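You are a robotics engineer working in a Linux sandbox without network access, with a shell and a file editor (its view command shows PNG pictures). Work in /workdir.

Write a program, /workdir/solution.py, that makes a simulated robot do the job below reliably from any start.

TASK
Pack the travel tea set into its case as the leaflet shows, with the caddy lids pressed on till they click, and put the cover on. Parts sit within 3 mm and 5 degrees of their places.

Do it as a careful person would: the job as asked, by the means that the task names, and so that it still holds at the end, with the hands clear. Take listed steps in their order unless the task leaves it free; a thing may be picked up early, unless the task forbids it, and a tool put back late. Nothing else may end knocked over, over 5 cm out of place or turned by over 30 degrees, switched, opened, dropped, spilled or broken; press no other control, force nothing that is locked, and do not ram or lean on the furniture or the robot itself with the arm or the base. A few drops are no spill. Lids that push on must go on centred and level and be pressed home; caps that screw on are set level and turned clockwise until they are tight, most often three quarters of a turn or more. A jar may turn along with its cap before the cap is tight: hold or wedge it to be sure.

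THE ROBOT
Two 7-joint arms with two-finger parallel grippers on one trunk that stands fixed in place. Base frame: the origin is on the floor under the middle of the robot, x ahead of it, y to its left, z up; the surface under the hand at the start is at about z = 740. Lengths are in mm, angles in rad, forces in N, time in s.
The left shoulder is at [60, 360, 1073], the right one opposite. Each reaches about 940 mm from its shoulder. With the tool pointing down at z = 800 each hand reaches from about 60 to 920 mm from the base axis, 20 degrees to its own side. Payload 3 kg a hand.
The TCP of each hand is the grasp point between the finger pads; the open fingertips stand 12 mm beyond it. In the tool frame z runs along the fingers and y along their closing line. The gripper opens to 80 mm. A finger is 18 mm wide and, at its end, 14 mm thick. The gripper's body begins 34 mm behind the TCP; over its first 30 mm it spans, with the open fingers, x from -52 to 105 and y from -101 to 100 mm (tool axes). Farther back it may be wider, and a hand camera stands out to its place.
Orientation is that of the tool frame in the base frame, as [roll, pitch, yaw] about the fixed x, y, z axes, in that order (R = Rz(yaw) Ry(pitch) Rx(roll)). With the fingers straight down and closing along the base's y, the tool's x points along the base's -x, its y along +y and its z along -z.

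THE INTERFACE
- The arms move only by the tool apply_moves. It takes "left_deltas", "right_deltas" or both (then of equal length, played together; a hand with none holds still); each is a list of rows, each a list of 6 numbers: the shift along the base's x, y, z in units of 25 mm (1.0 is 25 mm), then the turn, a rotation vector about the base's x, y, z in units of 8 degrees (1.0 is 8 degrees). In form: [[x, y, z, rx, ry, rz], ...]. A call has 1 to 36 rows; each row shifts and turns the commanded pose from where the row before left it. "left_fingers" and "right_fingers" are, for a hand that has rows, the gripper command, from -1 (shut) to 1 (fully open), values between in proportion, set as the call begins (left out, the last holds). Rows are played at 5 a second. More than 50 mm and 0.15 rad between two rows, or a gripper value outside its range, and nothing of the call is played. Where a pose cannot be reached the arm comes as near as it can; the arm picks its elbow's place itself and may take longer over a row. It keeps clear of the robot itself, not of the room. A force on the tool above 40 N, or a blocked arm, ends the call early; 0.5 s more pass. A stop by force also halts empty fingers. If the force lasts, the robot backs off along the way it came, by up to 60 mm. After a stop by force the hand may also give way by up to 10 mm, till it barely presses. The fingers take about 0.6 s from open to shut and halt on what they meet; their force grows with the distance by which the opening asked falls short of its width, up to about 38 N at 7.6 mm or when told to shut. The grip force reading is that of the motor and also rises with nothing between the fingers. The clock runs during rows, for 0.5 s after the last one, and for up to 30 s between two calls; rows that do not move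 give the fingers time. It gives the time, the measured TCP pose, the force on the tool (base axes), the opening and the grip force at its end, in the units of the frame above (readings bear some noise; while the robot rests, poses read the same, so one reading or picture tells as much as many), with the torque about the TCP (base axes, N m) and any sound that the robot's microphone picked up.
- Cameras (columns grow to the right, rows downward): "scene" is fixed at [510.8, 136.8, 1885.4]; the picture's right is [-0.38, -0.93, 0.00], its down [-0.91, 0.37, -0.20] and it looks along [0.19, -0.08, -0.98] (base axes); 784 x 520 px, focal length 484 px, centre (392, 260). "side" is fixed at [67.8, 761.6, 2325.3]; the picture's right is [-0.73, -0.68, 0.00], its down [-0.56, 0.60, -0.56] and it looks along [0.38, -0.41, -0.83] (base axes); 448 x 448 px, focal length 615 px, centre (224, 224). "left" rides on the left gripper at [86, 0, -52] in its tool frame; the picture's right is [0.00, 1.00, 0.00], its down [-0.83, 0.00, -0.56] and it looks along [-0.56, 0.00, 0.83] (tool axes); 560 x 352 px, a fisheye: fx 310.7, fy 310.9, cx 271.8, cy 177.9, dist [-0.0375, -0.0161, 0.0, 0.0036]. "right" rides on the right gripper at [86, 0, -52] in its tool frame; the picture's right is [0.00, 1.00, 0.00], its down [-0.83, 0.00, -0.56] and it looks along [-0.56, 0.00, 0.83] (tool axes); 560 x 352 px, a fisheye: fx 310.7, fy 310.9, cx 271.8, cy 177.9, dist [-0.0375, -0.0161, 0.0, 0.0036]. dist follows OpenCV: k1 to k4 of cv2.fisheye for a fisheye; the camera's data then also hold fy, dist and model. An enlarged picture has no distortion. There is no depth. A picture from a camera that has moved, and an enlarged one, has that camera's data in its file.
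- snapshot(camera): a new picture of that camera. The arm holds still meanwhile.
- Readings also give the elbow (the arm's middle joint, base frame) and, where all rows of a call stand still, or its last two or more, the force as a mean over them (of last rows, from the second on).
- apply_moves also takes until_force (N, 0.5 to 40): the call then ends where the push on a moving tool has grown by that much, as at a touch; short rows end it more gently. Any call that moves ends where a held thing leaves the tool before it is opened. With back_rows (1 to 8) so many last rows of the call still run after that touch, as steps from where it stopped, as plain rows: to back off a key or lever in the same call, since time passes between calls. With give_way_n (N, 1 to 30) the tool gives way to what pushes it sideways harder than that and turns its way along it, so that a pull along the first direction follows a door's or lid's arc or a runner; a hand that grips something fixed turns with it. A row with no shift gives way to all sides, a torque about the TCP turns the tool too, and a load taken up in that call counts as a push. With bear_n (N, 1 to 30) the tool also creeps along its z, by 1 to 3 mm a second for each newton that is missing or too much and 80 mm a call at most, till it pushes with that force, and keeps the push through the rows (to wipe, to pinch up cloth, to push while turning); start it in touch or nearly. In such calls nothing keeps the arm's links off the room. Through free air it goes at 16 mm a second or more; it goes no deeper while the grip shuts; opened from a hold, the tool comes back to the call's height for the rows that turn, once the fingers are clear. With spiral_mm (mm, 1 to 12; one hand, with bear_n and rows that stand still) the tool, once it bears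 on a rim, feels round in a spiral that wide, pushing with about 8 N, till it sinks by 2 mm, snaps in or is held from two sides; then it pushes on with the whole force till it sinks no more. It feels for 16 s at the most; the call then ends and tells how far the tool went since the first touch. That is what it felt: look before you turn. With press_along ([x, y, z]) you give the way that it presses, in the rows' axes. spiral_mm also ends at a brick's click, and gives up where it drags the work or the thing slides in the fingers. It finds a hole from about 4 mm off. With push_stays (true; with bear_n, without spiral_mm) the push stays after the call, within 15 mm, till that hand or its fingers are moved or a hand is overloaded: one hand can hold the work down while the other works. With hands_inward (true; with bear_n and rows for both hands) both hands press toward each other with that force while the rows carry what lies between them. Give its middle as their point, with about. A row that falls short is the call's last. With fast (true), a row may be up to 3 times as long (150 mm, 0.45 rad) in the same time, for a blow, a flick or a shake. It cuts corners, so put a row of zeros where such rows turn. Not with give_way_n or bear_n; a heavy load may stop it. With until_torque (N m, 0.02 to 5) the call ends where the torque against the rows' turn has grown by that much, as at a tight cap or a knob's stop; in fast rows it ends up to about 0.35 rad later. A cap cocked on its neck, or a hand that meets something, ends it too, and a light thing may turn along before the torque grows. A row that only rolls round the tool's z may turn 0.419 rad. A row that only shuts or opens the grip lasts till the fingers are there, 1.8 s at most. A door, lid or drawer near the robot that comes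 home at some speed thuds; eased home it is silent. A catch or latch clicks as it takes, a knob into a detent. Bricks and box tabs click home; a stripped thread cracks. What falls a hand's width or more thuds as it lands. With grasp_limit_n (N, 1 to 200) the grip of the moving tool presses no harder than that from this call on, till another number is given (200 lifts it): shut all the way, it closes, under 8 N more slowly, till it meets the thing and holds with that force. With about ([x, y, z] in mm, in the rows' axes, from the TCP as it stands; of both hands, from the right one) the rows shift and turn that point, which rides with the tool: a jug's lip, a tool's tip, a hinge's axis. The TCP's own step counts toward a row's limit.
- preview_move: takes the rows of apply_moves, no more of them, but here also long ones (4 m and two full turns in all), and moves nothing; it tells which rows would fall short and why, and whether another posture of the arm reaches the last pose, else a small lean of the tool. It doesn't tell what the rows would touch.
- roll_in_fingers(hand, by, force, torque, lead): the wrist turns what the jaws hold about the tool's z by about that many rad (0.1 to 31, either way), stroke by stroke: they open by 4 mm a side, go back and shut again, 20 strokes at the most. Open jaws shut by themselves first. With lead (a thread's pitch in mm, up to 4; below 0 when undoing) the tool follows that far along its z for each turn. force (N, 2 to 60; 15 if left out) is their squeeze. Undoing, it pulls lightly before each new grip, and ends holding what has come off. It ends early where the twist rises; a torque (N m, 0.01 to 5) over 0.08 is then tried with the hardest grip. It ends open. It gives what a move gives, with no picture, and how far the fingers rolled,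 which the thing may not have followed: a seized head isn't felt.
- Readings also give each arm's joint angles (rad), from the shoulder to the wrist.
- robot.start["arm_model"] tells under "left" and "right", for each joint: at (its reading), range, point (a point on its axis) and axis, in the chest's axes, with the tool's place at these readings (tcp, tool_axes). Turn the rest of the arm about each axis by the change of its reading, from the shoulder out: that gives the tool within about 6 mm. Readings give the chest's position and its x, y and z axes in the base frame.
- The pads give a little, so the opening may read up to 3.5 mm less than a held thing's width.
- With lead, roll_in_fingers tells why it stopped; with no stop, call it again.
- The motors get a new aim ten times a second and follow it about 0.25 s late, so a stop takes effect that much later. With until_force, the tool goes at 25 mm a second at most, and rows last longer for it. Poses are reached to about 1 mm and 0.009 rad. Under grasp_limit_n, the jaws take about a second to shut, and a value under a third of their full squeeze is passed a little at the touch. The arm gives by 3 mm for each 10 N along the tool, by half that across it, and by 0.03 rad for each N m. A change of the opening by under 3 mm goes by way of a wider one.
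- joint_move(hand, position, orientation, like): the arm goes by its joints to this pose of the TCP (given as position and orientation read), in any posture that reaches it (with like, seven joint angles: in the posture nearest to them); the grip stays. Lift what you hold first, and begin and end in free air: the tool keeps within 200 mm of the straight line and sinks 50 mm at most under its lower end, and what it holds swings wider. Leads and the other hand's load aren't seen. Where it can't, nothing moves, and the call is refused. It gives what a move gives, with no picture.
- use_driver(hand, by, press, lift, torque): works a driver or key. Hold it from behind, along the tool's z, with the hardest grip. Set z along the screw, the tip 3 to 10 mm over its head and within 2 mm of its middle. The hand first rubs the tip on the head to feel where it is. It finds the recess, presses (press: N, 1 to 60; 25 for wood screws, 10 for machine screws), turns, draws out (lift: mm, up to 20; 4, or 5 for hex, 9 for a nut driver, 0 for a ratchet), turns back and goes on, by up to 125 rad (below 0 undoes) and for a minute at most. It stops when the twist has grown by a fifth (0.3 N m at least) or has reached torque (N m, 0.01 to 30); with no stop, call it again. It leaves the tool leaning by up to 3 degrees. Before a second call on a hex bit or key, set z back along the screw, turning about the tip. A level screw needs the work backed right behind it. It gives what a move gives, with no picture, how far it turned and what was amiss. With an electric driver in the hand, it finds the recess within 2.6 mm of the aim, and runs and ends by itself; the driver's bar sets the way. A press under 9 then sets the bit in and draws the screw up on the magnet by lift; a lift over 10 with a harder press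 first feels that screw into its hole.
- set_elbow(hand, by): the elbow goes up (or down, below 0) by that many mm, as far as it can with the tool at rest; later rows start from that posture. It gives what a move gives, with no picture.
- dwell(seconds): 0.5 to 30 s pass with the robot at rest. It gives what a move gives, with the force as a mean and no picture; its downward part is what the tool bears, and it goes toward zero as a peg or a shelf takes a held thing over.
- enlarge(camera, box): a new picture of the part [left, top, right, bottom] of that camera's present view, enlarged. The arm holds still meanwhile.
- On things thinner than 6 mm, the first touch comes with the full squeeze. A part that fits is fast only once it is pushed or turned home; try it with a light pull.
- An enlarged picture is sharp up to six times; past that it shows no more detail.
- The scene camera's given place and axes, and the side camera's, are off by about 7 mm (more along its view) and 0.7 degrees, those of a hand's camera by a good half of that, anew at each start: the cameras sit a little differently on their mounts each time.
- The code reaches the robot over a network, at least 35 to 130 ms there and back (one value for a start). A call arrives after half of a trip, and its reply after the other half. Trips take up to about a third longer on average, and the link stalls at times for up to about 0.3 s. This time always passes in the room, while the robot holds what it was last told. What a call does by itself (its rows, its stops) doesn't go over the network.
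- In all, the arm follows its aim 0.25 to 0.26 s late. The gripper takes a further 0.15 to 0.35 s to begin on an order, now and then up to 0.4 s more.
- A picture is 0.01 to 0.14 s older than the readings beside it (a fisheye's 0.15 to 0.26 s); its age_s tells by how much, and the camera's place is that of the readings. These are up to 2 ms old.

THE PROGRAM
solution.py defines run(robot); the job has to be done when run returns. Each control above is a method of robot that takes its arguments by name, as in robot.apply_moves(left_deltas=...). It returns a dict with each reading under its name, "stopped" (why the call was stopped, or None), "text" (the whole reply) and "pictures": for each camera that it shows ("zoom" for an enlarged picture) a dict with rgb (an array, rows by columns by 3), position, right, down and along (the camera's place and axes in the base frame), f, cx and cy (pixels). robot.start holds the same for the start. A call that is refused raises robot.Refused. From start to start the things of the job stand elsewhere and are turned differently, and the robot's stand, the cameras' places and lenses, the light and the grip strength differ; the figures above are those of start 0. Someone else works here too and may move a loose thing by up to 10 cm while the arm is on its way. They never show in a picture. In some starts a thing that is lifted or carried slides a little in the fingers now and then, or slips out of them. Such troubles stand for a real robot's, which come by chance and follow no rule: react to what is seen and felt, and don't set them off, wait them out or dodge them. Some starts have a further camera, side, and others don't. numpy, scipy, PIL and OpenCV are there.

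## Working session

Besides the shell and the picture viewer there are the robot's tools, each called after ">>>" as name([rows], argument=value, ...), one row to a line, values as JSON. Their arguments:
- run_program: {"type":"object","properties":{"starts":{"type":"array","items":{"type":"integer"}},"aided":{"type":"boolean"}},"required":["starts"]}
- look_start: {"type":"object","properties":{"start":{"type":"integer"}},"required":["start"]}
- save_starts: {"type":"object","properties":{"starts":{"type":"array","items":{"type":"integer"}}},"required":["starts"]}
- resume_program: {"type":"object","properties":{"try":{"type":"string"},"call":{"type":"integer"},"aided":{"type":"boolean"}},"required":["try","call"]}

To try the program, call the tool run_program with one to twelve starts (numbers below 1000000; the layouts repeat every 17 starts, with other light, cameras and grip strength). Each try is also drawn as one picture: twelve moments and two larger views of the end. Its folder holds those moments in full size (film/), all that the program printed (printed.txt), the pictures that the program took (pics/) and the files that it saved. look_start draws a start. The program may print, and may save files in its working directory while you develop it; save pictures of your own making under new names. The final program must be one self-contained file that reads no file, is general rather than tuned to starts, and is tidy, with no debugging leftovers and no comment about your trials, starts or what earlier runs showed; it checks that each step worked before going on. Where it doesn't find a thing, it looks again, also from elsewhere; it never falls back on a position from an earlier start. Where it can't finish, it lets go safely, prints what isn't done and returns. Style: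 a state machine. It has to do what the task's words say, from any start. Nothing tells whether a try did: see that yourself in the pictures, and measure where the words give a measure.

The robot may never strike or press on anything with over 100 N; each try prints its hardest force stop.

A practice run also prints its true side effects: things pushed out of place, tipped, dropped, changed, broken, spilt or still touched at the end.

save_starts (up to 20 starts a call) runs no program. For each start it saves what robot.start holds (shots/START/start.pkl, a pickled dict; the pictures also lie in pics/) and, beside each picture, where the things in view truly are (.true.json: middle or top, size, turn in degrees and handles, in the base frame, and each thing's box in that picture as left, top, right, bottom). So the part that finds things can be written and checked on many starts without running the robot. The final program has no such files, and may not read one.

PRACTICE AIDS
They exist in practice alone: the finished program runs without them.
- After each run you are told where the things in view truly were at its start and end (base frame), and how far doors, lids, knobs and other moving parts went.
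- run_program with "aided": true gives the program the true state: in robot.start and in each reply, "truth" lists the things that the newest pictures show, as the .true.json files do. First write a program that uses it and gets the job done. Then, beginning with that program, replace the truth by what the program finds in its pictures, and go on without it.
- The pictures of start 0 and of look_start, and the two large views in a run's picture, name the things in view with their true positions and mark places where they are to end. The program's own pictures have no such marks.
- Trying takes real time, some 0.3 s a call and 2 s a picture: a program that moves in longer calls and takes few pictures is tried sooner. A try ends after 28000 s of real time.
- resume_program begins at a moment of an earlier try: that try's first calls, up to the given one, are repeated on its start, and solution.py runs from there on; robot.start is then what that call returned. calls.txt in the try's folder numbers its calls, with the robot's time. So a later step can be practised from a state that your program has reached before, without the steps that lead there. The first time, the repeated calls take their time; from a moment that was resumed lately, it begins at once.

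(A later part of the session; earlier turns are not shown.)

```bash
cd /workdir && cat src/f_job.py
```

```text
# ---------------------------------------------------------------- the job

TABLE = 740.0       # about; it is measured by touch
FINGERTIP = np.array([0.0, 0.0, 12.0])
TOLERANCE = (3.0, 5 * DEG)
LEAD = 0.5          # a thing that is lowered and let go ends about so much farther from the shoulder
NESTING = 9.0       # a cup stands so much higher than the one that it sits in
EASY_REACH, FULL_REACH = 855.0, 895.0     # from a shoulder, along the table
PATIENCE = 16       # so many plans and troubles in a row, with nothing packed in between, end the job
TIME_LIMIT = 3000.0     # s


@dataclass(eq=False)
class Slot:
    """A place in the case, as the leaflet shows it."""
    step: int
    name: str
    kind: Kind
    place: tuple            # x, y and z in the case's frame
    host: "Slot" = None     # the slot whose thing it rests on
    play: float = 0.0       # how far off its host's middle it may be set
    thing: Thing = None     # what has been packed there
    corrections: int = 0    # how often it was set anew


def leaflet_slots():
    """The places in the order in which they are filled."""
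    def pocket(step, name, kind, key):
        return Slot(step, name, kind, (*POCKETS[key][:2], POCKET_FLOOR))

    def on(step, name, kind, host, height, play=0.0):
        return Slot(step, name, kind, tuple(np.add(host.place, UP * height)), host, play)

    cups = [pocket(3, f"lower cup {i}", CUP, f"cup {i}") for i in (1, 2, 3)]
    blue, red = pocket(5, "blue caddy", BLUE_CADDY, "blue"), pocket(5, "red caddy", RED_CADDY, "red")
    pitcher, teapot = pocket(7, "pitcher", PITCHER, "pitcher"), pocket(7, "teapot", TEAPOT, "teapot")
    infuser = on(8, "infuser", INFUSER, teapot, 15.5, 0.7)
    return [Slot(2, "scoop", SCOOP, (np.mean(SCOOP_SLOT[:2]), np.mean(SCOOP_SLOT[2:]), SLOT_FLOOR)), *cups,
            *(on(4, f"upper cup {i}", CUP, cup, NESTING, 1.0) for i, cup in enumerate(cups, 1)), blue, red,
            *(on(6, f"lid of the {tin.name}", CADDY_LID, tin, 50.0) for tin in (blue, red)), pitcher, teapot,
            on(8, "strainer", STRAINER, pitcher, 40.0, 0.6), infuser,
            on(9, "teapot lid", TEAPOT_LID, infuser, 37.5, 0.7), Slot(10, "cover", COVER, (0, 0, CASE_RIM))]


class State(Enum):
    CALIBRATE = auto()
    SURVEY = auto()
    LOCATE = auto()
    CHOOSE = auto()
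    APPROACH = auto()
    GRASP = auto()
    TUG = auto()
    DRAG = auto()
    PUSH = auto()
    CARRY = auto()
    SEAT = auto()
    RELEASE = auto()
    PRESS = auto()
    VERIFY = auto()
    INSPECT = auto()
    RECOVER = auto()
    PUT_BACK = auto()
    FINISH = auto()
    DONE = auto()


def surroundings(point, radius, height):
    return np.vstack([circle(*point[:2], point[2] + z, radius, radius / 3)[0] for z in (0, height)])


class Job:
    """The state machine. Each state is a method that returns the next state, or raises Trouble."""

    def __init__(self, robot):
        self.rig, self.slots, self.table = Rig(robot), leaflet_slots(), TABLE
        self.case, self.loose, self.newcomers = None, [], []
        self.search = self.first_image = self.table_top = None
        self.slot = self.plan = self.held = None
        self.patience, self.clicked, self.inspected = PATIENCE, False, False

    def run(self, state=State.CALIBRATE):
        while state is not State.DONE:
            try:
                state = getattr(self, state.name.lower())()
            except (Trouble, self.rig.robot.Refused) as trouble:
                print(f"{state.name.lower()}: {trouble}")
                self.patience -= 1
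                if state is State.FINISH:
                    state = State.DONE
                else:
                    state = State.FINISH if self.exhausted() else State.RECOVER
        left = [slot.name for slot in self.slots if not slot.thing or self.misfit(slot, slot.thing) > 1]
        print("Not done: " + ", ".join(left) if left else "The tea set is packed and the cover is on.")

    # ---- what is where

    @property
    def arm(self):
        return self.plan.arm

    @property
    def idle_arm(self):
        return next(arm for arm in self.rig.arms if arm is not self.arm)

    def exhausted(self):
        return self.patience < 0 or self.rig.readings["t"] > TIME_LIMIT

    def nearest_arm(self, point):
        return min(self.rig.arms, key=lambda arm: norm(arm.shoulder - point))

    def stretch(self, points):
        """How far the points are from the nearer shoulder, along the table."""
        return np.min([norm((points - arm.shoulder)[..., :2]) for arm in self.rig.arms], 0)

    def open_slots(self):
        return [slot for slot in self.slots if not slot.thing]

    def packed(self):
        return [slot.thing for slot in self.slots if slot.thing]

    def topmost(self):
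        """The filled slots with nothing packed on them."""
        hosts = [slot.host for slot in self.slots if slot.thing]
        return [slot for slot in self.slots if slot.thing and slot not in hosts]

    def others(self, *but):
        return [thing for thing in [self.case, *self.packed(), *self.loose] if thing and thing not in but]

    def missing(self):
        wanted = [slot.kind for slot in self.open_slots()]
        for thing in self.loose:
            wanted.remove(thing.kind)
        return wanted

    def is_holding(self):
        return bool(self.held) and self.arm.width > 5 and self.arm.reading("gripper_force") > 3

    def stands_on_table(self, thing):
        return lean_of(thing.pose) < 6 * DEG and thing.position[2] < self.table + 3

    def overhang(self, point):
        """How far a small thing at the point would reach beyond the part of the table that held things at first."""
        return 25 - cv2.pointPolygonTest(self.table_top, tuple(point[:2]), True)

    def misfit(self, slot, thing):
        """How far the thing is from the slot's place, as a share of what is allowed."""
        miss = inverse(self.case.pose @ upright(*slot.place)) @ thing.pose
        turn = abs(wrap(yaw_of(miss), thing.kind.period)) if thing.kind.period else 0.0
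        return max(norm(miss[:3, 3]) / TOLERANCE[0], max(lean_of(miss), turn) / TOLERANCE[1])

    def goal(self, slot):
        """The slot's place, or the nearest to it that its host allows."""
        goal = self.case.pose @ upright(*slot.place)
        if slot.host and slot.host.thing:
            aside = (carry(slot.host.thing.pose, UP * slot.host.kind.height) - goal[:3, 3]) * (1, 1, 0)
            goal = shifted(goal, unit(aside) * max(norm(aside) - slot.play, 0))
        return goal

    def destination(self):
        """Where the held thing is aimed at: its goal, turned as planned."""
        if not self.slot:
            return self.plan.goal
        goal = self.goal(self.slot)
        goal = shifted(goal, -LEAD * heading(self.arm.bearing(goal[:3, 3])))
        spin = yaw_of(self.plan.goal) - yaw_of(goal)
        period = self.held.kind.period
        return goal @ upright(0, 0, 0, spin - wrap(spin, period) if period else spin)

    def place(self, thing, pose):
        """Notes a thing's new pose; the case takes its contents along."""
        if thing is self.case:
            for content in self.packed():
                content.pose = pose @ inverse(thing.pose) @ content.pose
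        thing.pose = pose

    def refit(self, thing, views, reach=4.0, give=np.inf, axes=np.eye(3)[:2]):
        """Fits a thing anew within reach of its known pose along two axes. Returns whether it is there.

        It keeps its height and its lean, unless the pictures put them off by more than give (mm or 1.5 degrees each).
        """
        others = self.others(thing)
        near, far = Thing(thing.kind, thing.pose), Thing(thing.kind, thing.pose)
        slide(far, views[0], others, reach, max(0.5, reach / 8), axes)
        best = near if fit_well(near, views, others) > fit_well(far, views, others) - 0.02 else far
        free = Thing(thing.kind, best.pose)
        if fit(free, views, others, FREE, (3.0, 2.0, 1.2, 0.7, 0.5)) < 0.42 and best.match < 0.42:
            return False
        change = difference(free.pose, best.pose)
        if max(abs(change[2]), norm(change[3:5]) / (1.5 * DEG)) > give and free.match > best.match + 0.03 * give:
            best = free
        self.place(thing, best.pose)
        thing.match = best.match
        return True

    def find_case_again(self, search):
        """Follows the case if it has been moved. Under a fallen cover it cannot be seen."""
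        if self.refit(self.case, [search.view], 8.0):
            return
        cover = self.missing() == [COVER] and find_cover(search)
        if cover and norm(cover.position - self.case.position) < 200:
            return
        for guess in search.guesses(CASE):
            turn = wrap(yaw_of(guess) - yaw_of(self.case.pose), np.pi)
            self.place(self.case, upright(*guess[:3, 3], yaw_of(self.case.pose) + turn))
            moved = Thing(CASE, self.case.pose)
            search.settle(moved, self.packed())
            self.place(self.case, moved.pose)
            if self.refit(self.case, [search.view]):
                return
        raise Trouble("the case is not in sight")

    # ---- plans

    def planner(self, thing, others=None, manner=Manner.LIFT):
        return Planner(self.rig.arms, thing, others or self.others(thing), self.table, manner)

    def detour(self, thing, spots, goal, later):
        """A move of the thing to one of the spots, from where the later planner takes it to the goal."""
        lift = self.planner(thing).by_way_of(spots, goal, later)
        if lift and lift.cost < 12 or not thing.kind.mouth or not self.stands_on_table(thing):
            return lift
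        return cheapest([lift, self.planner(thing, manner=Manner.HOOK).by_way_of(spots, goal, later)])

    def places(self, thing):
        """Points on the table, those first that are near the thing and near a shoulder."""
        places = [spot for spot in workspace_grid(self.table, 25.0).reshape(-1, 3)
                  if self.overhang(spot) < 0 and self.stretch(spot) < FULL_REACH]
        return np.array(sorted(places, key=lambda spot: norm(spot - thing.position) + self.stretch(spot) / 2))

    def spots(self, thing):
        """Upright poses for the thing on the table, in which it keeps away from the leaflet at the back."""
        turns = np.array([0, -25, 25, -50, 50] if thing.kind.period else [0]) * DEG
        spots = [upright(*place, yaw_of(thing.pose) + turn) for place in self.places(thing) for turn in turns]
        return [spot for spot in spots if carry(spot, thing.kind.skin)[:, 0].max() < self.table_top[..., 0].max()]

    def crowding(self, thing, points):
        """A cost for having the thing's middle over the points: other things are near, or the shoulders far."""
        low = points * (1, 1, 0) + UP * (self.table + 12)
        gap = np.min([other.distance(low) for other in self.others(thing)], 0) - thing.kind.radius
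        return np.maximum(100 - gap, 0) ** 2 / 400 + np.maximum(self.stretch(points) - 720, 0) / 30

    def sets_anew(self, slot, thing):
        """Whether a thing sits near enough to the limit of its place to be taken up again; this is counted."""
        misfit = self.misfit(slot, thing)
        if misfit < {TEAPOT: 0.65, CADDY_LID: 1.0, COVER: 1.0}.get(thing.kind, 0.8) or slot.corrections >= 2:
            return False
        slot.corrections += 1
        return misfit > 1.3 or bool(self.planner(thing).direct(self.goal(slot)))

    def candidates(self, slot):
        goal = self.goal(slot)[:3, 3]
        return sorted((thing for thing in self.loose if thing.kind is slot.kind), key=lambda t: norm(t.position - goal))

    def early_plan(self):
        """A move of the teapot, if the tall caddies, once in the case, would bar the way to it."""
        slot = next(slot for slot in self.slots if slot.kind is TEAPOT)
        earlier = [s for s in self.slots[:self.slots.index(slot)] if not s.thing]
        if [s.kind for s in earlier[:2]] != [BLUE_CADDY, RED_CADDY]:
            return None
        teapot, goal = self.candidates(slot)[0], self.goal(slot)
        staying = [thing for thing in self.others(teapot) if thing not in self.loose
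                   or all(thing.kind is not s.kind for s in earlier)]
        later = self.planner(teapot, staying + [Thing(s.kind, self.goal(s)) for s in earlier])
        late = later.direct(goal) or later.by_way_of(self.spots(teapot), goal, later)
        if late and late.cost < 16:
            return None
        early = self.detour(teapot, self.spots(teapot), goal, later)
        return early if early and (not late or early.cost < late.cost - 2) else None

    def righting_plan(self, thing):
        """A move toward standing a thing up. The hand can tilt enough to turn a flat lid over only on a caddy's top."""
        if thing.kind is CADDY_LID and lean_of(thing.pose) > 150 * DEG and thing.position[2] < self.table + 80:
            tins = [slot.thing for slot in self.topmost() if slot.kind in (BLUE_CADDY, RED_CADDY)]
            perches = [tin.position + UP * (tin.kind.height + thing.kind.height) for tin in tins]
            return cheapest([self.planner(thing).direct(make_pose(perch, UPSIDE_DOWN)) for perch in perches])
        places, chosen = self.places(thing), []
        costs = self.crowding(thing, places) + np.arange(len(places)) / 100
        for i in np.argsort(costs):
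            if len(chosen) < 10 and costs[i] < costs.min() + 12 and all(norm(places[i] - places[chosen]) > 60):
                chosen.append(i)
        plan = self.planner(thing).righting(places[chosen], costs[chosen] - costs.min())
        needs_room = plan and lean_of(plan.goal) > 150 * DEG
        return needs_room and self.clearing_plan(thing) or plan

    def push_plan(self, thing):
        """A push into the open, for a thing on the table that the fingers cannot get round."""
        def crowding(point):
            return self.crowding(thing, point) + max(self.overhang(point), 0)

        on_table = thing.skin()[:, 2].min() < self.table + 3
        return self.planner(thing, manner=Manner.PUSH).push(crowding) if on_table else None

    def clearing_plan(self, thing):
        """A move that takes one of the thing's neighbours out of the way."""
        def gap(other):
            return other.distance(thing.middle)

        for other in sorted((other for other in self.loose if other is not thing and gap(other) < 125), key=gap):
            goal = self.goal(next(slot for slot in self.open_slots() if slot.kind is other.kind))
            moved = [Thing(other.kind, spot) for spot in self.spots(other)]
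            for far in (185, gap(other) + 45):
                spots = [there.pose for there in moved if gap(there) > far and not overlaps(there, self.others(other))]
                plan = self.detour(other, spots, goal, self.planner(other))
                if plan:
                    return plan
        return None

    def case_plan(self):
        """A tug on the case, if it stands so far out that a place in it is hard to reach."""
< truncated lines 312-485 >
...s, self.others(*stack), FREE)
                if top.match > 0.5 and top.middle[2] - cup.middle[2] > 0.6 * NESTING:
                    self.note(top)

    def look_for_missing(self):
        """Searches the table from the hands' cameras for what the scene camera did not show."""
        for arm in self.rig.arms if self.missing() else ():
            self.park(but=arm)
            for target in np.array([(720, 380, 0), (900, 340, 0), (850, 60, 0)]) * (1, arm.side, 0) + UP * self.table:
                viewpoint = arm.viewpoint(target, 380.0, tool_axes(arm.bearing(target), 15 * DEG))
                if self.missing() and viewpoint is not None:
                    arm.swing(viewpoint, rest=2)
                    view = self.rig.look(arm.name, surroundings(target, 230.0, 60.0))
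                    self.loose += Search(view, self.table).find(self.missing(), self.others())

    # ---- the states

    def calibrate(self):
        """Finds the case, and on it the table's height and the corrections of the cameras' mounts."""
        self.park()
        scene = View(self.rig.call("snapshot", camera="scene")["pictures"]["scene"], self.rig.mounts["scene"])
        guesses = Search(scene, self.table).guesses(CASE)
        if not guesses:
            raise Trouble("the case is not in sight")
        case, mounts = Thing(CASE, guesses[0]), self.rig.mounts
        for arm in self.rig.arms:
            views = self.views_of_case(arm, case, ((-40, -8, 0, 0, 280), (10, 0, -22, -110, 270), (10, 0, 22, 110, 270),
                                                   (90, 0, 14 * arm.side, 0, 260), (160, 18, 0, 0, 230)))
            for height_is_known in (False, True) if arm is self.rig.arms[0] else (True,):
                slack = [30, 30, 1e-6 if height_is_known else 5, 1e-6, 1e-6, 0.1]
                mount = calibrate(views, case, slack) if len(views) > 2 else None
                if mount is None:
                    raise Trouble(f"the {arm.name} camera's views of the case do not agree")
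                if not height_is_known:
                    self.table = case.pose[2, 3] = self.touch_cork(arm, case)
            mounts[arm.name] = mount
            arm.park()
        view = self.rig.panorama(case.middle + 1.3 * (case.skin() - case.middle))
        mount = calibrate([view], case, np.full(6, 1e-6))
        if mount is None:
            raise Trouble("the scene camera's view of the case does not agree")
        self.case, mounts["scene"] = case, mount
        return State.SURVEY

    def survey(self):
        """Finds the case, and the things that stand on the table."""
        self.park()
        view = self.rig.panorama(workspace_grid(self.table, 20.0).reshape(-1, 3))
        untouched = [thing for thing in self.loose if not self.plan or thing is not self.plan.thing]
        self.search, self.loose = Search(view, self.table), []
        self.find_case_again(self.search)
        self.loose = self.search.find(self.missing(), self.others())
        if self.first_image is None:
            self.first_image, untouched = view.image, self.loose
            self.table_top = cv2.convexHull(np.float32(np.vstack([thing.skin()[:, :2] for thing in self.others()])))
        self.newcomers = [thing for thing in self.loose
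                          if all(norm(thing.position - old.position) > 4 for old in untouched)]
        return State.LOCATE if self.newcomers or self.missing() else State.CHOOSE

    def locate(self):
        """Looks closely at what has turned up in a new place, and for what is missing: it may have fallen over."""
        for thing in self.newcomers:
            self.loose.remove(thing)
            if thing.kind is not COVER:
                self.examine(thing.kind, thing.middle, [thing.pose])
        if COVER in self.missing() and self.note(find_cover(self.search)):
            self.inspected &= self.misfit(self.slots[-1], self.loose[-1]) < 5
        for kind in self.missing():
            own_place = self.goal(next(slot for slot in self.open_slots() if slot.kind is kind))[:3, 3] + UP * 30
            for site in strange_sites(kind, self.search, self.first_image, self.others()) + [own_place]:
                if self.examine(kind, site, []):
                    break
        self.look_in_stacks()
        self.look_for_missing()
        return State.CHOOSE

    def choose(self):
        """Plans a move: of what has fallen, or the easiest of the leaflet's next step, or one that makes way."""
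        waiting, self.slot, self.plan = self.open_slots(), None, None
        self.patience -= 1
        if not waiting or self.exhausted():
            return State.FINISH
        due = list({slot.kind: slot for slot in reversed(waiting) if slot.step == waiting[0].step}.values())[::-1]
        pairs = [(thing, next(slot for slot in waiting if slot.kind is thing.kind)) for thing in self.loose
                 if not self.stands_on_table(thing)][:1]
        if waiting[0].kind is COVER and not self.inspected:
            if not pairs:
                return State.INSPECT
            due = []
        if not pairs and not self.missing():
            self.plan = self.case_plan() or self.early_plan()
        pairs = pairs or [(thing, slot) for slot in due for thing in self.candidates(slot)[:2]]
        if not pairs:
            raise Trouble(f"the {due[0].name} is not in sight")
        if not self.plan:
            self.plan, self.slot = self.best_move(pairs, due)
        return State.APPROACH

    def approach(self):
        """Hovers over the thing and measures where it is."""
        arm, thing = self.arm, self.plan.thing
        self.park(but=arm)
        self.travel(arm, self.over(thing, thing.pose @ self.plan.grasp, 45), self.plan.opening)
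        view, before = self.look_at(thing, 20.0), thing.pose
        if thing.kind in (TEAPOT, PITCHER) and self.stands_on_table(thing):
            orient(thing, view, self.others(thing), 8)
        if not self.refit(thing, [view], 8.0, 4.0):
            raise Trouble(f"the {thing.kind.name} is not where it was")
        if norm(difference(thing.pose, before)[3:]) > 8 * DEG:
            return State.CHOOSE
        return {Manner.DRAG: State.DRAG, Manner.PUSH: State.PUSH}.get(self.plan.manner, State.GRASP)

    def grasp(self):
        """Comes down and takes hold of the thing."""
        arm, thing, plan = self.arm, self.plan.thing, self.plan
        self.come_down()
        plan.pick, plan.grasp, self.held = arm.pose, inverse(thing.pose) @ arm.pose, thing
        if plan.manner is Manner.HOOK:
            arm.grip(2 * np.sqrt(thing.kind.mouth[0] ** 2 - 7 ** 2) - 26, 6)
            return State.TUG
        arm.grip(0.0, 6, grasp_limit_n=thing.kind.squeeze)
        width = arm.width
        if not (self.is_holding() and (thing.toppled or -6 < width - thing.kind.width < 3.5)):
            self.let_go()
            raise Trouble(f"the fingers closed to {width:.0f} mm on the {thing.kind.name}")
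        return State.CARRY if plan.manner is Manner.LIFT else State.TUG

    def tug(self):
        """Slides a thing that the fingers reach only by its near side."""
        arm, thing = self.arm, self.held
        limit = 20.0 if thing is self.case else 12.0
        stopped = arm.play([shifted(self.plan.goal, UP / 2) @ self.plan.grasp], 6.0, until_force=limit)
        moved = arm.pose @ inverse(self.plan.grasp)
        self.place(thing, upright(*moved[:2, 3], self.table, yaw_of(moved)))
        if stopped:
            self.let_go()
            raise Trouble(f"the {thing.kind.name} did not slide freely")
        return State.RELEASE

    def drag(self):
        """Presses the shut fingers on the cover's top and draws it nearer."""
        arm, cover = self.arm, self.plan.thing
        touch, pull = cover.pose @ self.plan.grasp, self.plan.goal[:3, 3] - cover.position
        arm.move(shifted(touch, UP * 16))
        if not arm.play([shifted(touch, -UP * 4)], 3.0, until_force=4.0):
            raise Trouble("the cover's top is not where it was seen")
        count = int(norm(pull) / 5) + 1
        arm.apply([np.r_[pull / count, 0, 0, 0] / ROW_UNITS] * count, bear_n=14.0, press_along=[0, 0, -1])
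        arm.move(shifted(arm.pose, UP * 60))
        return State.SURVEY

    def push(self):
        """Pushes a thing into the open."""
        arm, way = self.arm, self.plan.goal[:3, 3] - self.plan.thing.position
        self.come_down()
        arm.play([shifted(arm.pose, way)], 4.0, until_force=8.0)
        arm.move(shifted(arm.pose, -8 * unit(way)), shifted(arm.pose, UP * 70 - 8 * unit(way)), stride=20.0)
        return State.SURVEY

    def carry(self):
        """Brings the thing over its place, and measures both."""
        arm, thing, goal = self.arm, self.held, self.destination()
        self.travel(arm, self.raised(goal, 30, 20) if thing.kind is COVER else self.raised(goal, 8, 14))
        height = arm.pose[2, 3] - goal[2, 3] + 10
        view = self.watch(goal[:3, 3]) if thing.kind is COVER else self.look_around(goal[:3, 3], 85.0, height)
        self.plan.attempts += 1
        thing.pose = arm.pose @ inverse(self.plan.grasp)
        if thing.kind is COVER:
            there = (self.refit(thing, [view], 4.0, 0.0) and thing.match > 0.6
                     or self.refit(thing, [view], 16.0, 0.0, arm.pose[:3, [0, 2]].T))
        else:
            there = fit_held(thing, view, self.others(thing), arm.pose[:3, 1]) > 0.4
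        if not (there and self.is_holding()):
            raise Trouble(f"the {thing.kind.name} is not in the fingers as it was")
        self.plan.grasp = inverse(thing.pose) @ arm.pose
        if self.slot and not self.refit(self.case, [view]):
            raise Trouble("the case is not where it was")
        if self.slot and self.slot.host:
            host, axes = self.slot.host.thing, self.slot.host.thing.pose[:3, :3]
            self.refit(host, [view], 2.0)
            host.pose = make_pose(host.position, axes)
        return State.SEAT

    def seat(self):
        """Lowers the thing until it sits; on a rim, it feels for the opening."""
        arm, thing, goal = self.arm, self.held, self.destination()
        foot = inverse(self.plan.grasp)[:3, 3]

        def short():
            return carry(arm.pose, foot)[2] - goal[2, 3]

        def lower(to):
            return arm.play([shifted(arm.pose, UP * (to - short()))], 5.0, until_force=6.0)

        if self.slot:
            if arm.play([self.raised(goal, 3, 3)], 16.0, until_force=8.0):
                raise Trouble(f"the {thing.kind.name} met something over its place")
            arm.trim(self.raised(goal, 3, 3), foot, turn=(0.25 if thing.kind is COVER else 0.9) * DEG)
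            if self.slot.play and not lower(3.0):
                arm.trim(shifted(goal, UP * 3) @ self.plan.grasp, foot, turn=2 * DEG, tries=2)
        else:
            arm.move(self.raised(goal, 8, 14))
        lower(-2.5 if self.slot else -5.0)
        self.clicked = bool(self.rig.readings["heard"])
        allowed = 2.2 if self.slot and thing.kind is not CADDY_LID else 6.5
        if short() > allowed and self.slot and self.is_holding():
            arm.apply(np.zeros((2, 6)), bear_n=9.0, spiral_mm=3.0, press_along=[0, 0, -1])
            self.clicked = bool(self.rig.readings["heard"])
        if short() > allowed:
            raise Trouble(f"the {thing.kind.name} stopped {short():.0f} mm short of its place")
        thing.pose = goal
        return State.RELEASE

    def release(self):
        self.let_go()
        if lean_of(self.plan.goal) > DEG:
            return State.SURVEY
        return State.PRESS if self.slot and self.slot.kind is CADDY_LID and not self.clicked else State.VERIFY

    def press(self):
        """Presses a caddy lid home with the shut fingers."""
        arm, lid = self.arm, self.plan.thing
        home = make_pose(carry(lid.pose, UP * lid.kind.height) + FINGERTIP, tool_axes(arm.split(arm.pose)[3]))
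        arm.move(shifted(home, UP * 14), opening=0.0, rest=3)
        arm.trim(shifted(home, UP * 14), FINGERTIP, 0.7)
        arm.play([shifted(arm.pose, -UP * 29)], 2.0, until_force=36.0)
        self.clicked, left = bool(self.rig.readings["heard"]), arm.pose[2, 3] - home[2, 3]
        arm.move(shifted(home, UP * 45), opening=60.0, rest=2)
        if not self.clicked and left > 2.0:
            raise Trouble("the caddy lid did not click")
        return State.VERIFY

    def verify(self):
        """Looks whether the thing sits in its place; one that is off stays loose and is set anew."""
        thing, slot = self.plan.thing, self.slot
        margin = max(75.0 - thing.kind.radius, 20.0)
        view = self.watch(thing.position) if thing.kind is COVER else self.look_at(thing, margin)
        if slot and thing.kind is not COVER:
            self.refit(self.case, [view])
        reach = 4.0 if self.plan.manner is Manner.LIFT else 12.0
        if not self.refit(thing, [view], reach, np.inf if thing.kind is CADDY_LID and self.clicked else 2.0):
            raise Trouble(f"the {thing.kind.name} is not where it was put")
        if slot and not self.sets_anew(slot, thing):
            self.loose.remove(thing)
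            slot.thing, self.patience = thing, PATIENCE
        return State.CHOOSE

    def inspect(self):
        """Looks over the contents before the cover hides them; what has left its place is packed again."""
        views, self.inspected = self.overview(), True
        for slot in self.topmost():
            there = self.refit(slot.thing, views, 3.0, 2.0)
            if not there or self.sets_anew(slot, slot.thing):
                self.loose += [slot.thing] if there else []
                slot.thing, self.inspected = None, False
        if self.missing():
            raise Trouble("not in the case: " + ", ".join(kind.name for kind in self.missing()))
        return State.CHOOSE

    def recover(self):
        """Tries once more to seat what is still held, or else puts it back; frees an empty hand."""
        if self.held and self.plan.manner is not Manner.LIFT:
            self.let_go()
        if self.is_holding():
            return State.CARRY if self.plan.attempts < 2 and self.patience > 1 else State.PUT_BACK
        self.held = None
        for arm in self.rig.arms:
            if arm.pose[2, 3] < HIGH - 20:
                arm.move(shifted(arm.pose, UP * 60), stride=20.0)
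        return State.SURVEY if self.case else State.CALIBRATE

    def put_back(self):
        """Sets the held thing down where it was taken."""
        self.travel(self.arm, shifted(self.plan.pick, UP * 25))
        self.arm.play([shifted(self.plan.pick, -UP * 4)], 5.0, until_force=6.0)
        self.held.pose = self.arm.pose @ inverse(self.plan.grasp)
        self.let_go()
        return State.SURVEY

    def finish(self):
        """Leaves the hands empty and clear."""
        if self.is_holding():
            self.put_back()
        self.park()
        return State.DONE


def run(robot):
    Job(robot).run()
```

```bash
cd /workdir && sed -n 310,490p src/f_job.py
```

```text
    def case_plan(self):
        """A tug on the case, if it stands so far out that a place in it is hard to reach."""
        slots = self.open_slots()
        places = np.array([slot.place for slot in slots])
        shoulders = np.array([self.nearest_arm(self.candidates(slot)[0].position).shoulder for slot in slots])

        def stretch(pose):
            return norm((carry(pose, places) - shoulders)[:, :2]).max()

        if stretch(self.case.pose) < EASY_REACH + 12 or any(slot.thing for slot in self.slots[1:4]):
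            return None
        planner = self.planner(self.case, self.loose, Manner.TUG)
        steps = [np.array([x, y, 0, 0, 0, turn * DEG]) for x in range(-130, 1, 10) for y in range(-60, 61, 10)
                 for turn in (0, -6, 6, -12, 12)]
        goals = (nudged(self.case.pose, step) for step in sorted(steps, key=lambda s: norm(s[:2]) + 50 * abs(s[5])))
        plans = (planner.direct(goal) for goal in goals if stretch(goal) < EASY_REACH)
        return next(filter(None, plans), None)

    def drag_plan(self, cover):
        """A pull on the cover's top that brings its handle within reach."""
        arm = self.nearest_arm(cover.position)
        inward = (arm.shoulder - cover.position) * (1, 1, 0)
        axes = tool_axes(arm.bearing(cover.position), -26 * DEG)
        tool = make_pose(cover.position + 74 * unit(inward) + UP * COVER_TOP - axes @ FINGERTIP, axes)
        if norm(inward) < 880 or not arm.reaches(tool):
            return None
        goal = shifted(cover.pose, inward - 850 * unit(inward))
        return Plan(arm, cover, goal, inverse(cover.pose) @ tool, 0.0, Manner.DRAG, 0.0)

    def best_move(self, pairs, due):
        """For pairs of a thing and a slot: the best plan, and its slot if it ends there."""
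        thing, slot = pairs[0]
        options = [(self.planner(t).direct(self.goal(s)), s) for t, s in pairs if s in due and not t.toppled]
        plan, target = min((option for option in options if option[0]), key=lambda o: o[0].cost, default=(None, None))
        if plan and (plan.cost < 12 or thing.kind is COVER):
            return plan, target
        if thing.kind is COVER and self.stands_on_table(thing):
            detour = self.drag_plan(thing)
        else:
            detour = (self.righting_plan(thing) if thing.toppled
                      else self.detour(thing, self.spots(thing), self.goal(slot), self.planner(thing)))
            if not (plan or detour):
                detour = self.push_plan(thing) or self.clearing_plan(thing)
        if not (plan or detour):
            raise Trouble(f"no way to take the {slot.name}")
        return (detour, None) if cheapest([plan, detour]) is detour else (plan, target)

    # ---- moves and looks

    def travel(self, arm, target, opening=None):
        """Up, across and down to the target, high enough for the hand and what it holds."""
        arm.leave_home()
        held = self.held if self.plan and arm is self.arm else None
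        relief = Relief(self.others(held), self.table)
        points = hand_points(arm.width if held else FULL_OPENING)
        if held:
            points = np.vstack([points, carry(inverse(self.plan.grasp), held.kind.skin)])
        stops, path = arm.way(arm.pose, target, bool(held) and held.kind is COVER)
        level = (path[:, 2, 3] + relief.rise(path, points, 16)).max() + 12
        stops = [shifted(stop, UP * max(level - stop[2, 3], 0)) for stop in stops]
        arm.move(*stops, target, opening=opening, stride=32.0 if held else 46.0, rest=2)

    def park(self, but=None):
        for arm in self.rig.arms:
            if arm is not but or arm.twisted:
                arm.park()

    def come_down(self):
        """Lowers the fingers to their planned place at the thing."""
        arm, thing = self.arm, self.plan.thing
        pick = thing.pose @ self.plan.grasp
        above = self.over(thing, pick, 16)
        arm.move(above)
        arm.trim(above, tolerance=0.8, tries=2)
        if arm.play([pick], 8.0, until_force=7.0):
            raise Trouble(f"the fingers met something beside the {thing.kind.name}")
        arm.trim(pick, tolerance=0.8, tries=2)

    def let_go(self):
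        """Frees the fingers and draws them straight up."""
        arm, thing = self.arm, self.plan.thing
        width = arm.width + 0.6 if self.is_holding() else self.plan.opening - thing.kind.spread
        arm.grip(0.0 if self.plan.manner is Manner.HOOK else max(width, thing.kind.width) + thing.kind.spread)
        self.held = None
        rise = self.over(thing, arm.pose, 45)[2, 3] - arm.pose[2, 3]
        arm.move(shifted(arm.pose, UP * max(rise, 10)), stride=20.0, rest=2)

    def over(self, thing, pose, clearance):
        """The tool pose raised until the TCP stands that far over the thing's top."""
        return shifted(pose, UP * (thing.skin()[:, 2].max() + clearance - pose[2, 3]))

    def raised(self, goal, margin, clearance):
        """The tool pose at which the held thing hangs that far over all that is within the margin of its goal."""
        rise = Relief(self.others(self.held), self.table).rise(goal, self.held.kind.skin, margin)
        return shifted(goal, UP * (rise + clearance)) @ self.plan.grasp

    def look_around(self, point, radius, height):
        return self.rig.look(self.arm.name, surroundings(point, radius, height))

    def look_at(self, thing, margin):
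        skin = thing.skin()
        foot = np.r_[thing.middle[:2], skin[:, 2].min()]
        return self.look_around(foot, norm(skin[:, :2] - foot[:2]).max() + margin, np.ptp(skin[:, 2]))

    def watch(self, point):
        """A view from the idle hand of a place on the table, and of the cover over it."""
        foot = np.r_[point[:2], self.table]
        arm, middle = self.idle_arm, foot + UP * 50
        viewpoint = arm.viewpoint(middle, 420.0, tool_axes(-arm.side * 45 * DEG, -15 * DEG))
        if viewpoint is not None and not arm.is_near(viewpoint, 30):
            arm.swing(viewpoint, rest=2)
        return self.rig.look(arm.name, surroundings(foot, 175.0, 170.0))

    def views_of_case(self, arm, case, stands):
        """Pictures of the case; a stand is the hand's turn, tilt and lean, its aim aside and its distance."""
        views = []
        for turn, tilt, lean, aside, distance in stands:
            axes = tool_axes(arm.bearing(case.position) - arm.side * turn * DEG, tilt * DEG, lean * DEG)
            pose = arm.viewpoint(case.position + UP * CASE_TOP + aside * axes[:, 1] * (1, 1, 0), distance, axes)
            if pose is not None:
                arm.swing(pose, rest=2)
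                views.append(self.rig.look(arm.name, case.middle + 1.2 * (case.skin() - case.middle)))
        return views

    def touch_cork(self, arm, case):
        """The height of the table, from a touch on the nearest corner of the case's cork."""
        corners = carry(case.pose, np.array([(x, y, CASE_TOP) for x in (-122, 122) for y in (-78, 78)]))
        point = corners[norm(corners - arm.shoulder).argmin()]
        for tilt in np.arange(0, -25, -6) * DEG:
            pose = make_pose(point + UP * (FINGERTIP[2] + 10), tool_axes(arm.bearing(point), tilt))
            if arm.reaches(pose, 8):
                break
        arm.swing(shifted(pose, UP * 120))
        arm.move(shifted(pose, UP * 60), pose, opening=0.0)
        touched = arm.play([shifted(pose, -UP * 16)], 1.3, until_force=4.0)
        height = carry(arm.pose, finger_points(0.0))[:, 2].min() - CASE_TOP
        if not touched or abs(height - case.position[2]) > 5:
            raise Trouble("the cork is not where it was seen")
        return height

    def examine(self, kind, site, guesses):
        """Looks at a site from several sides for a thing of the kind, however it lies. Returns whether it is there."""
        arm, views = self.nearest_arm(site), [self.search.view.part(surroundings(site - UP * 40, 200.0, 100.0))]
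        self.park(but=arm)
        for turn, tilt in np.array([(-40, 0), (20, 28), (90, 0)]) * DEG:
            viewpoint = arm.viewpoint(site, 260.0, tool_axes(arm.bearing(site) - arm.side * turn, tilt))
            if viewpoint is not None:
                arm.swing(viewpoint, rest=2)
                views.append(self.rig.look(arm.name, surroundings(site - UP * 40, 90.0, 90.0)))
        places = [self.case.pose @ upright(*slot.place) for slot in self.slots]
        guesses = guesses + [place for place in places if norm(place[:2, 3] - site[:2]) < 50]
        return self.note(find_fallen(kind, site, views, self.others(), self.table, guesses))

    def note(self, thing):
        """Adds what was found, if anything, to the loose things. Returns whether there was something."""
        if thing and self.stands_on_table(thing):
            thing.pose = upright(*thing.middle[:2], self.table, yaw_of(thing.pose))
        self.loose += [thing] if thing else []
        return bool(thing)

    def overview(self):
        """Two pictures of the case's contents, from opposite sides."""
        self.park(but=self.rig.arms[0])
        views = self.views_of_case(self.rig.arms[0], self.case, ((160, 18, 0, 0, 240), (10, 0, 0, 0, 270)))
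        if not self.refit(self.case, views):
            raise Trouble("the case is not where it was")
        return views

    def look_in_stacks(self):
        """Looks for a missing cup in the packed ones: one that has dropped into another is easily taken for it."""
        cups = [slot.thing for slot in self.topmost() if slot.kind is CUP]
        views = self.overview() if cups and CUP in self.missing() else []
        for cup in cups:
            if CUP in self.missing():
                stack = [other for other in self.packed() if norm(other.position - cup.position) < 15]
                top = fit_from([cup.pose, shifted(cup.pose, UP * NESTING)], CUP, views, self.others(*stack), FREE)
                if top.match > 0.5 and top.middle[2] - cup.middle[2] > 0.6 * NESTING:
                    self.note(top)

    def look_for_missing(self):
        """Searches the table from the hands' cameras for what the scene camera did not show."""
```

```bash
cd /workdir && cat src/c_search.py
```

```text
# ---------------------------------------------------------------- searching the table

WORKSPACE = np.array([(560.0, -660.0), (1100.0, 560.0)])
HUES = {"green": (110, 185), "gold": (66, 105), "cork": (53, 72), "wood": (25, 56), "red": (-20, 28),
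        "blue": (-155, -80)}     # direction, in degrees, of (log red/green, log green/blue) seen from grey


def tint(colours):
    return np.log((colours[..., :2] + 4) / (colours[..., 1:] + 4))


def has_colour(tints, colour):
    strength = norm(tints)
    if colour == "steel":
        return strength < 0.12
    low, high = HUES[colour]
    hue = np.arctan2(tints[..., 1], tints[..., 0]) / DEG
    return ((hue - low) % 360 < high - low) & (strength > {"green": 0.08, "blue": 0.12}.get(colour, 0.2))


def workspace_grid(z, cell):
    x, y = (np.arange(low, high, cell) for low, high in WORKSPACE.T)
    return np.stack([*np.meshgrid(x, y, indexing="ij"), np.full((len(x), len(y)), z)], -1)


def peaks(score, floor, apart, most):
    """The highest local maxima of an image, as (row, column)."""
    tops = (score >= cv2.dilate(score, np.ones((apart, apart), np.uint8))) & (score > floor)
    return np.argwhere(tops)[np.argsort(-score[tops])[:most]]


class Search:
    """Finds things on the table in one view."""

    def __init__(self, view, table):
        self.view, self.table = view, table
        colours, inside = self.flat(table, 8.0)
        tints = tint(colours[inside])
        self.grey = np.median(np.vstack([tints[norm(tints) < 0.25], (0, 0)]), 0)

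    def flat(self, z, cell):
        """The view laid out on the level plane at z (rows along x), and where it shows that plane."""
        pixels = self.view.project(workspace_grid(z, cell))
        colours = sample(self.view.smooth, pixels)
        return colours, self.view.covers(pixels) & (colours.sum(-1) > 3)

    def coloured(self, colour):
        """Which pixels of the view have the colour."""
        return np.array([has_colour(tint(row) - self.grey, colour) for row in self.view.smooth])

    def mask(self, colour, z, cell):
        colours, inside = self.flat(z, cell)
        return has_colour(tint(colours) - self.grey, colour) & inside

    def colour_share(self, thing, others):
        """The share of the thing's visible skin that has its colour."""
        points = thing.skin()
        points = points[::max(1, len(points) // 300)]
        points = points[self.view.visible(points, thing, others)]
        tints = tint(sample(self.view.smooth, self.view.project(points))) - self.grey
        return has_colour(tints, thing.kind.colour).mean() if len(points) > 5 else 0.0

    def ring_guesses(self, kind):
        """Places where the circles of a round thing show."""
        score = 0.0
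        for radius, height in kind.rims:
            offsets = np.stack(np.mgrid[-32:33, -32:33][::-1], -1).astype(float)
            ring = np.exp(-(norm(offsets) - radius) ** 2)
            kernel = doubled(unit(offsets)) * (ring / ring.sum())[..., None]
            edges = edge_field(self.flat(self.table + height, 1.0)[0], 0.8)
            score = score + sum(cv2.filter2D(edges[..., k], -1, kernel[..., k]) for k in (0, 1)) / len(kind.rims)
        return [upright(*(WORKSPACE[0] + peak), self.table) for peak in peaks(score, 0.12, 9, 24)]

    def shape_guesses(self, kind, cell, height, depth):
        """Places and turns at which an oblong thing, from depth below the height to as far above, fills its colour."""
        mask = self.mask(kind.colour, self.table + height, cell).astype(np.float32)
        if not mask.any():
            return []
        sight = workspace_grid(self.table + height, cell)[mask > 0].mean(0) - self.view.eye
        parallax = np.outer([-depth, 0, depth], sight / sight[2] - UP)[:, None, None]
        half = int((kind.radius + depth) / cell) + 9
        offsets = np.stack([*np.mgrid[-half:half + 1, -half:half + 1] * cell, np.zeros((2 * half + 1,) * 2)], -1)
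        low, high = kind.skin.min(0), kind.skin.max(0)
        best, best_yaw = np.zeros_like(mask), np.zeros_like(mask)
        for yaw in np.arange(0, kind.period, 5 * DEG):
            local = (offsets + parallax) @ rot(UP * yaw)
            outside = Block(low - UP, high).distance(local + UP * high[2] / 2).min(0)
            top = (outside < 0) & (depth_in_pockets(local[1]) < 0 if kind is CASE else True)
            around = ~top & (outside < 8 * cell)
            kernel = top / top.sum() - 0.7 * around / around.sum()
            score = cv2.filter2D(mask, -1, kernel, borderType=cv2.BORDER_CONSTANT)
            best_yaw[score > best], best = yaw, np.maximum(score, best)
        return [upright(*(WORKSPACE[0] + peak * cell), self.table, best_yaw[tuple(peak)])
                for peak in peaks(best, 0.3, 15, 3)]

    def guesses(self, kind):
        if kind.rims:
            return self.ring_guesses(kind)
        return self.shape_guesses(kind, *{CASE: (3.0, CASE_TOP, 0), COVER: (3.0, 40, 40), SCOOP: (1.5, 12, 0)}[kind])

    def has_its_colour(self, thing, others):
        return self.colour_share(thing, others) > {"red": 0.12, "blue": 0.12, "wood": 0.45}.get(thing.kind.colour, 0.68)

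    def settle(self, thing, others):
        """Fits a guess. Returns the evidence for it: the edges found, less a price for those missed."""
        if thing.kind in (TEAPOT, PITCHER):
            orient(thing, self.view, others, 3)
        elif thing.kind.period:
            swivel(thing, self.view, others, np.arange(-4, 4.1, 2) * DEG, thing.kind.radius / 4, 2.0)
        else:
            slide(thing, self.view, others, 3, 1.0)
        fit_well(thing, [self.view], others)
        return thing.edges_seen * (thing.match - 0.4) * self.has_its_colour(thing, others)

    def find(self, wanted, known):
        """The things, of the wanted kinds and beside the known ones, that the view shows."""
        sites = []
        for kind in dict.fromkeys(wanted):
            guesses = (Thing(kind, pose) for pose in self.guesses(kind))
            likely = (thing for thing in guesses if not overlaps(thing, known)
                      and (kind.radius > 50 and not kind.rims or self.has_its_colour(thing, known)))
            for thing in islice(likely, wanted.count(kind) + 4):
                evidence = self.settle(thing, known)
                if evidence > 4 and not overlaps(thing, known):
                    sites.append((evidence, thing))
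        groups = []
        for evidence, thing in sorted(sites, key=lambda site: -site[0]):
            group = next((group for first, group in groups if overlaps(thing, [first])), None)
            if group is None:
                groups.append((thing, group := {}))
            group.setdefault(thing.kind, (evidence, thing))
        table = np.reshape([group.get(kind, (0,))[0] for _, group in groups for kind in wanted],
                           (len(groups), len(wanted)))
        return [groups[i][1][wanted[j]][1] for i, j in zip(*linear_sum_assignment(-table)) if table[i, j] > 0]


def overlaps(thing, others):
    """Whether the thing would stand where one of the others does."""
    for other in others:
        if norm(thing.middle[:2] - other.middle[:2]) < thing.kind.radius + other.kind.radius:
            for a, b in ((thing, other), (other, thing)):
                hull = cv2.convexHull(carry(a.pose, a.kind.body.skin)[:, :2].astype(np.float32))
                if cv2.pointPolygonTest(hull, tuple(b.middle[:2]), True) > -8:
                    return True
    return False


# ---------------------------------------------------------------- things that have fallen

def postures(kind):
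    """Rotations that sample the ways in which a thing may lie, but for a round one's turn about its axis."""
    if kind.period:
        angles = [(yaw, pitch, roll) for yaw in range(0, 180, 9) for pitch in (0, -15, 15)
                  for roll in (0, -30, 30, -90, 90, 180)]
    else:
        angles = [(yaw, lean, 0) for lean in range(0, 181, 15)
                  for yaw in np.linspace(0, 360, max(1, round(22 * np.sin(lean * DEG))), endpoint=False)]
    return Rotation.from_euler("ZYX", angles, degrees=True).as_matrix()


def strange_sites(kind, search, first_image, known):
    """Points over the table at which edges of the kind's colour show that were not there at first."""
    view = search.view
    scale = view.pixels_per_mm(known[0].position)
    strange = norm(edge_field(view.image, 1.0))
    strange *= search.coloured(kind.colour)
    change = cv2.absdiff(*(cv2.GaussianBlur(image, (0, 0), 0.7) for image in (view.image, first_image)))
    strange *= cv2.GaussianBlur(np.array([norm(row) for row in change], np.float32), (0, 0), 2 * scale) > 12
    for thing in known:
        if thing.kind is CASE:
            rims = np.vstack([rectangle(-141, 141, -96, 96, z, 2.0)[0] for z in (0, CASE_RIM)])
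            strange[view.painted(view.project(carry(thing.pose, rims)), 4 * scale)] = 0
        elif kind.colour in (thing.kind.colour, "steel"):
            strange[view.painted(view.project(carry(thing.pose, thing.kind.fine_skin)), 2.5 * scale)] = 0
    score = cv2.GaussianBlur(strange, (0, 0), 0.55 * kind.radius * scale)
    sites = view.on_plane(peaks(score, 0.008, int(60 * scale), 9)[:, ::-1].astype(float), search.table + 40)
    return [site for site in sites if (WORKSPACE[0] < site[:2]).all() and (site[:2] < WORKSPACE[1]).all()][:3]


def rough_poses(kind, site, views, known, table):
    """For each posture, the place near the first view's ray through the site that agrees best with the edges of the
    kind's colour that known things do not account for. The best poses come first."""
    ray = (site - views[0].eye) / (site - views[0].eye)[2]
    steps = np.mgrid[-24:25:4, -24:25:4, 8:97:4].reshape(3, -1).T + UP * (table - site[2])
    places, sights, found = site + steps @ np.array([(1, 0, 0), (0, 1, 0), ray]), [], []
    for view in views:
        scale = view.pixels_per_mm(site)
        counted = view.painted(np.argwhere(Search(view, table).coloured(kind.colour))[:, ::-1], 1.5 * scale)
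        for thing in known:
            if thing.kind.colour == kind.colour and norm(thing.middle - site) < 200:
                counted &= ~view.painted(view.outline(thing, known)[1], 2.6 * scale)
        image = cv2.GaussianBlur(edge_field(view.image, 0.6 * scale) * counted[..., None], (0, 0), 1.6 * scale)
        growth = norm(site - view.eye) / norm(places - view.eye)
        sights.append((view, image, view.project(places)[:, None], growth[:, None, None]))
    for axes in postures(kind):
        thing, score = Thing(kind, make_pose(site - axes[:, 2] * kind.height / 2, axes)), 0.0
        for view, image, middles, growth in sights:
            _, pixels, normals = (column[::3] for column in view.outline(thing, []))
            edges = sample(image, middles + growth * (pixels - view.project(site)))
            score = score + np.einsum("ijk,jk", edges, doubled(normals)) / np.sqrt(len(pixels) + 1)
        score[places[:, 2] - site[2] + thing.skin()[:, 2].min() < table - 6] = 0
        found.append((score.max(), shifted(thing.pose, places[score.argmax()] - site)))
    return [pose for _, pose in sorted(found, key=lambda pair: -pair[0])]


def rests(thing, others, table):
    """Whether the thing touches the table or another thing, without sinking in."""
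    skin = thing.skin()
    return abs(min(skin[:, 2].min() - table, *(other.distance(skin).min() for other in others))) < 3.5


def find_fallen(kind, site, views, known, table, places):
    """A thing of the kind that lies in any way near the site, or stands in one of the places; else None."""
    flips = [make_pose(UP * (kind.height + off), UPSIDE_DOWN) for off in (-8, 0, 8)]
    trials = [Thing(kind.body, pose) for pose in rough_poses(kind.body, site, views, known, table)[:10] + places]
    for trial in trials:
        fit(trial, views, known, FREE, (5, 4, 3, 2, 1.2, 0.7, 0.5))
    for pose in [trial.pose for trial in sorted(trials, key=lambda trial: -trial.match)[:2]] + places[:1]:
        for flip in flips:
            trials.append(Thing(kind.body, pose @ flip))
            fit(trials[-1], views, known, FREE, (3, 2, 1.2, 0.7, 0.5))
    trials = [trial for trial in trials if rests(trial, known, table)]
    if not trials:
        return None
    thing = Thing(kind, likeliest(trials).pose)
    if kind.period == 2 * np.pi:
        turned = [thing.pose @ upright(0, 0, 0, turn) for turn in np.arange(0, 360, 10) * DEG]
        thing = fit_from(turned, kind, views, known, FREE)
    return thing if fit_well(thing, views, known, FREE) > 0.42 else None


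def find_cover(search):
    """The cover, also where it rests aslant on other things; else None."""
    view, trials = search.view, []
    for guess in search.guesses(COVER)[:2]:
        ray = (view.eye - guess[:3, 3]) / (view.eye - guess[:3, 3])[2]
        for height, *tilt in [(0, 0, 0), (35, 0, 0), (30, 0.2, 0), (30, -0.2, 0), (30, 0, 0.15), (30, 0, -0.15)]:
            trials.append(Thing(COVER, shifted(guess, ray * height) @ make_pose(matrix=rot((*tilt, 0)))))
            swivel(trials[-1], view, [], np.array([-4, 0, 4]) * DEG, 24, 4.0)
            fit(trials[-1], [view], [], FREE, (10, 7, 5, 3, 2, 1.2, 0.7, 0.5))
    return max((trial for trial in trials if trial.match > 0.45), key=lambda trial: trial.match, default=None)
```

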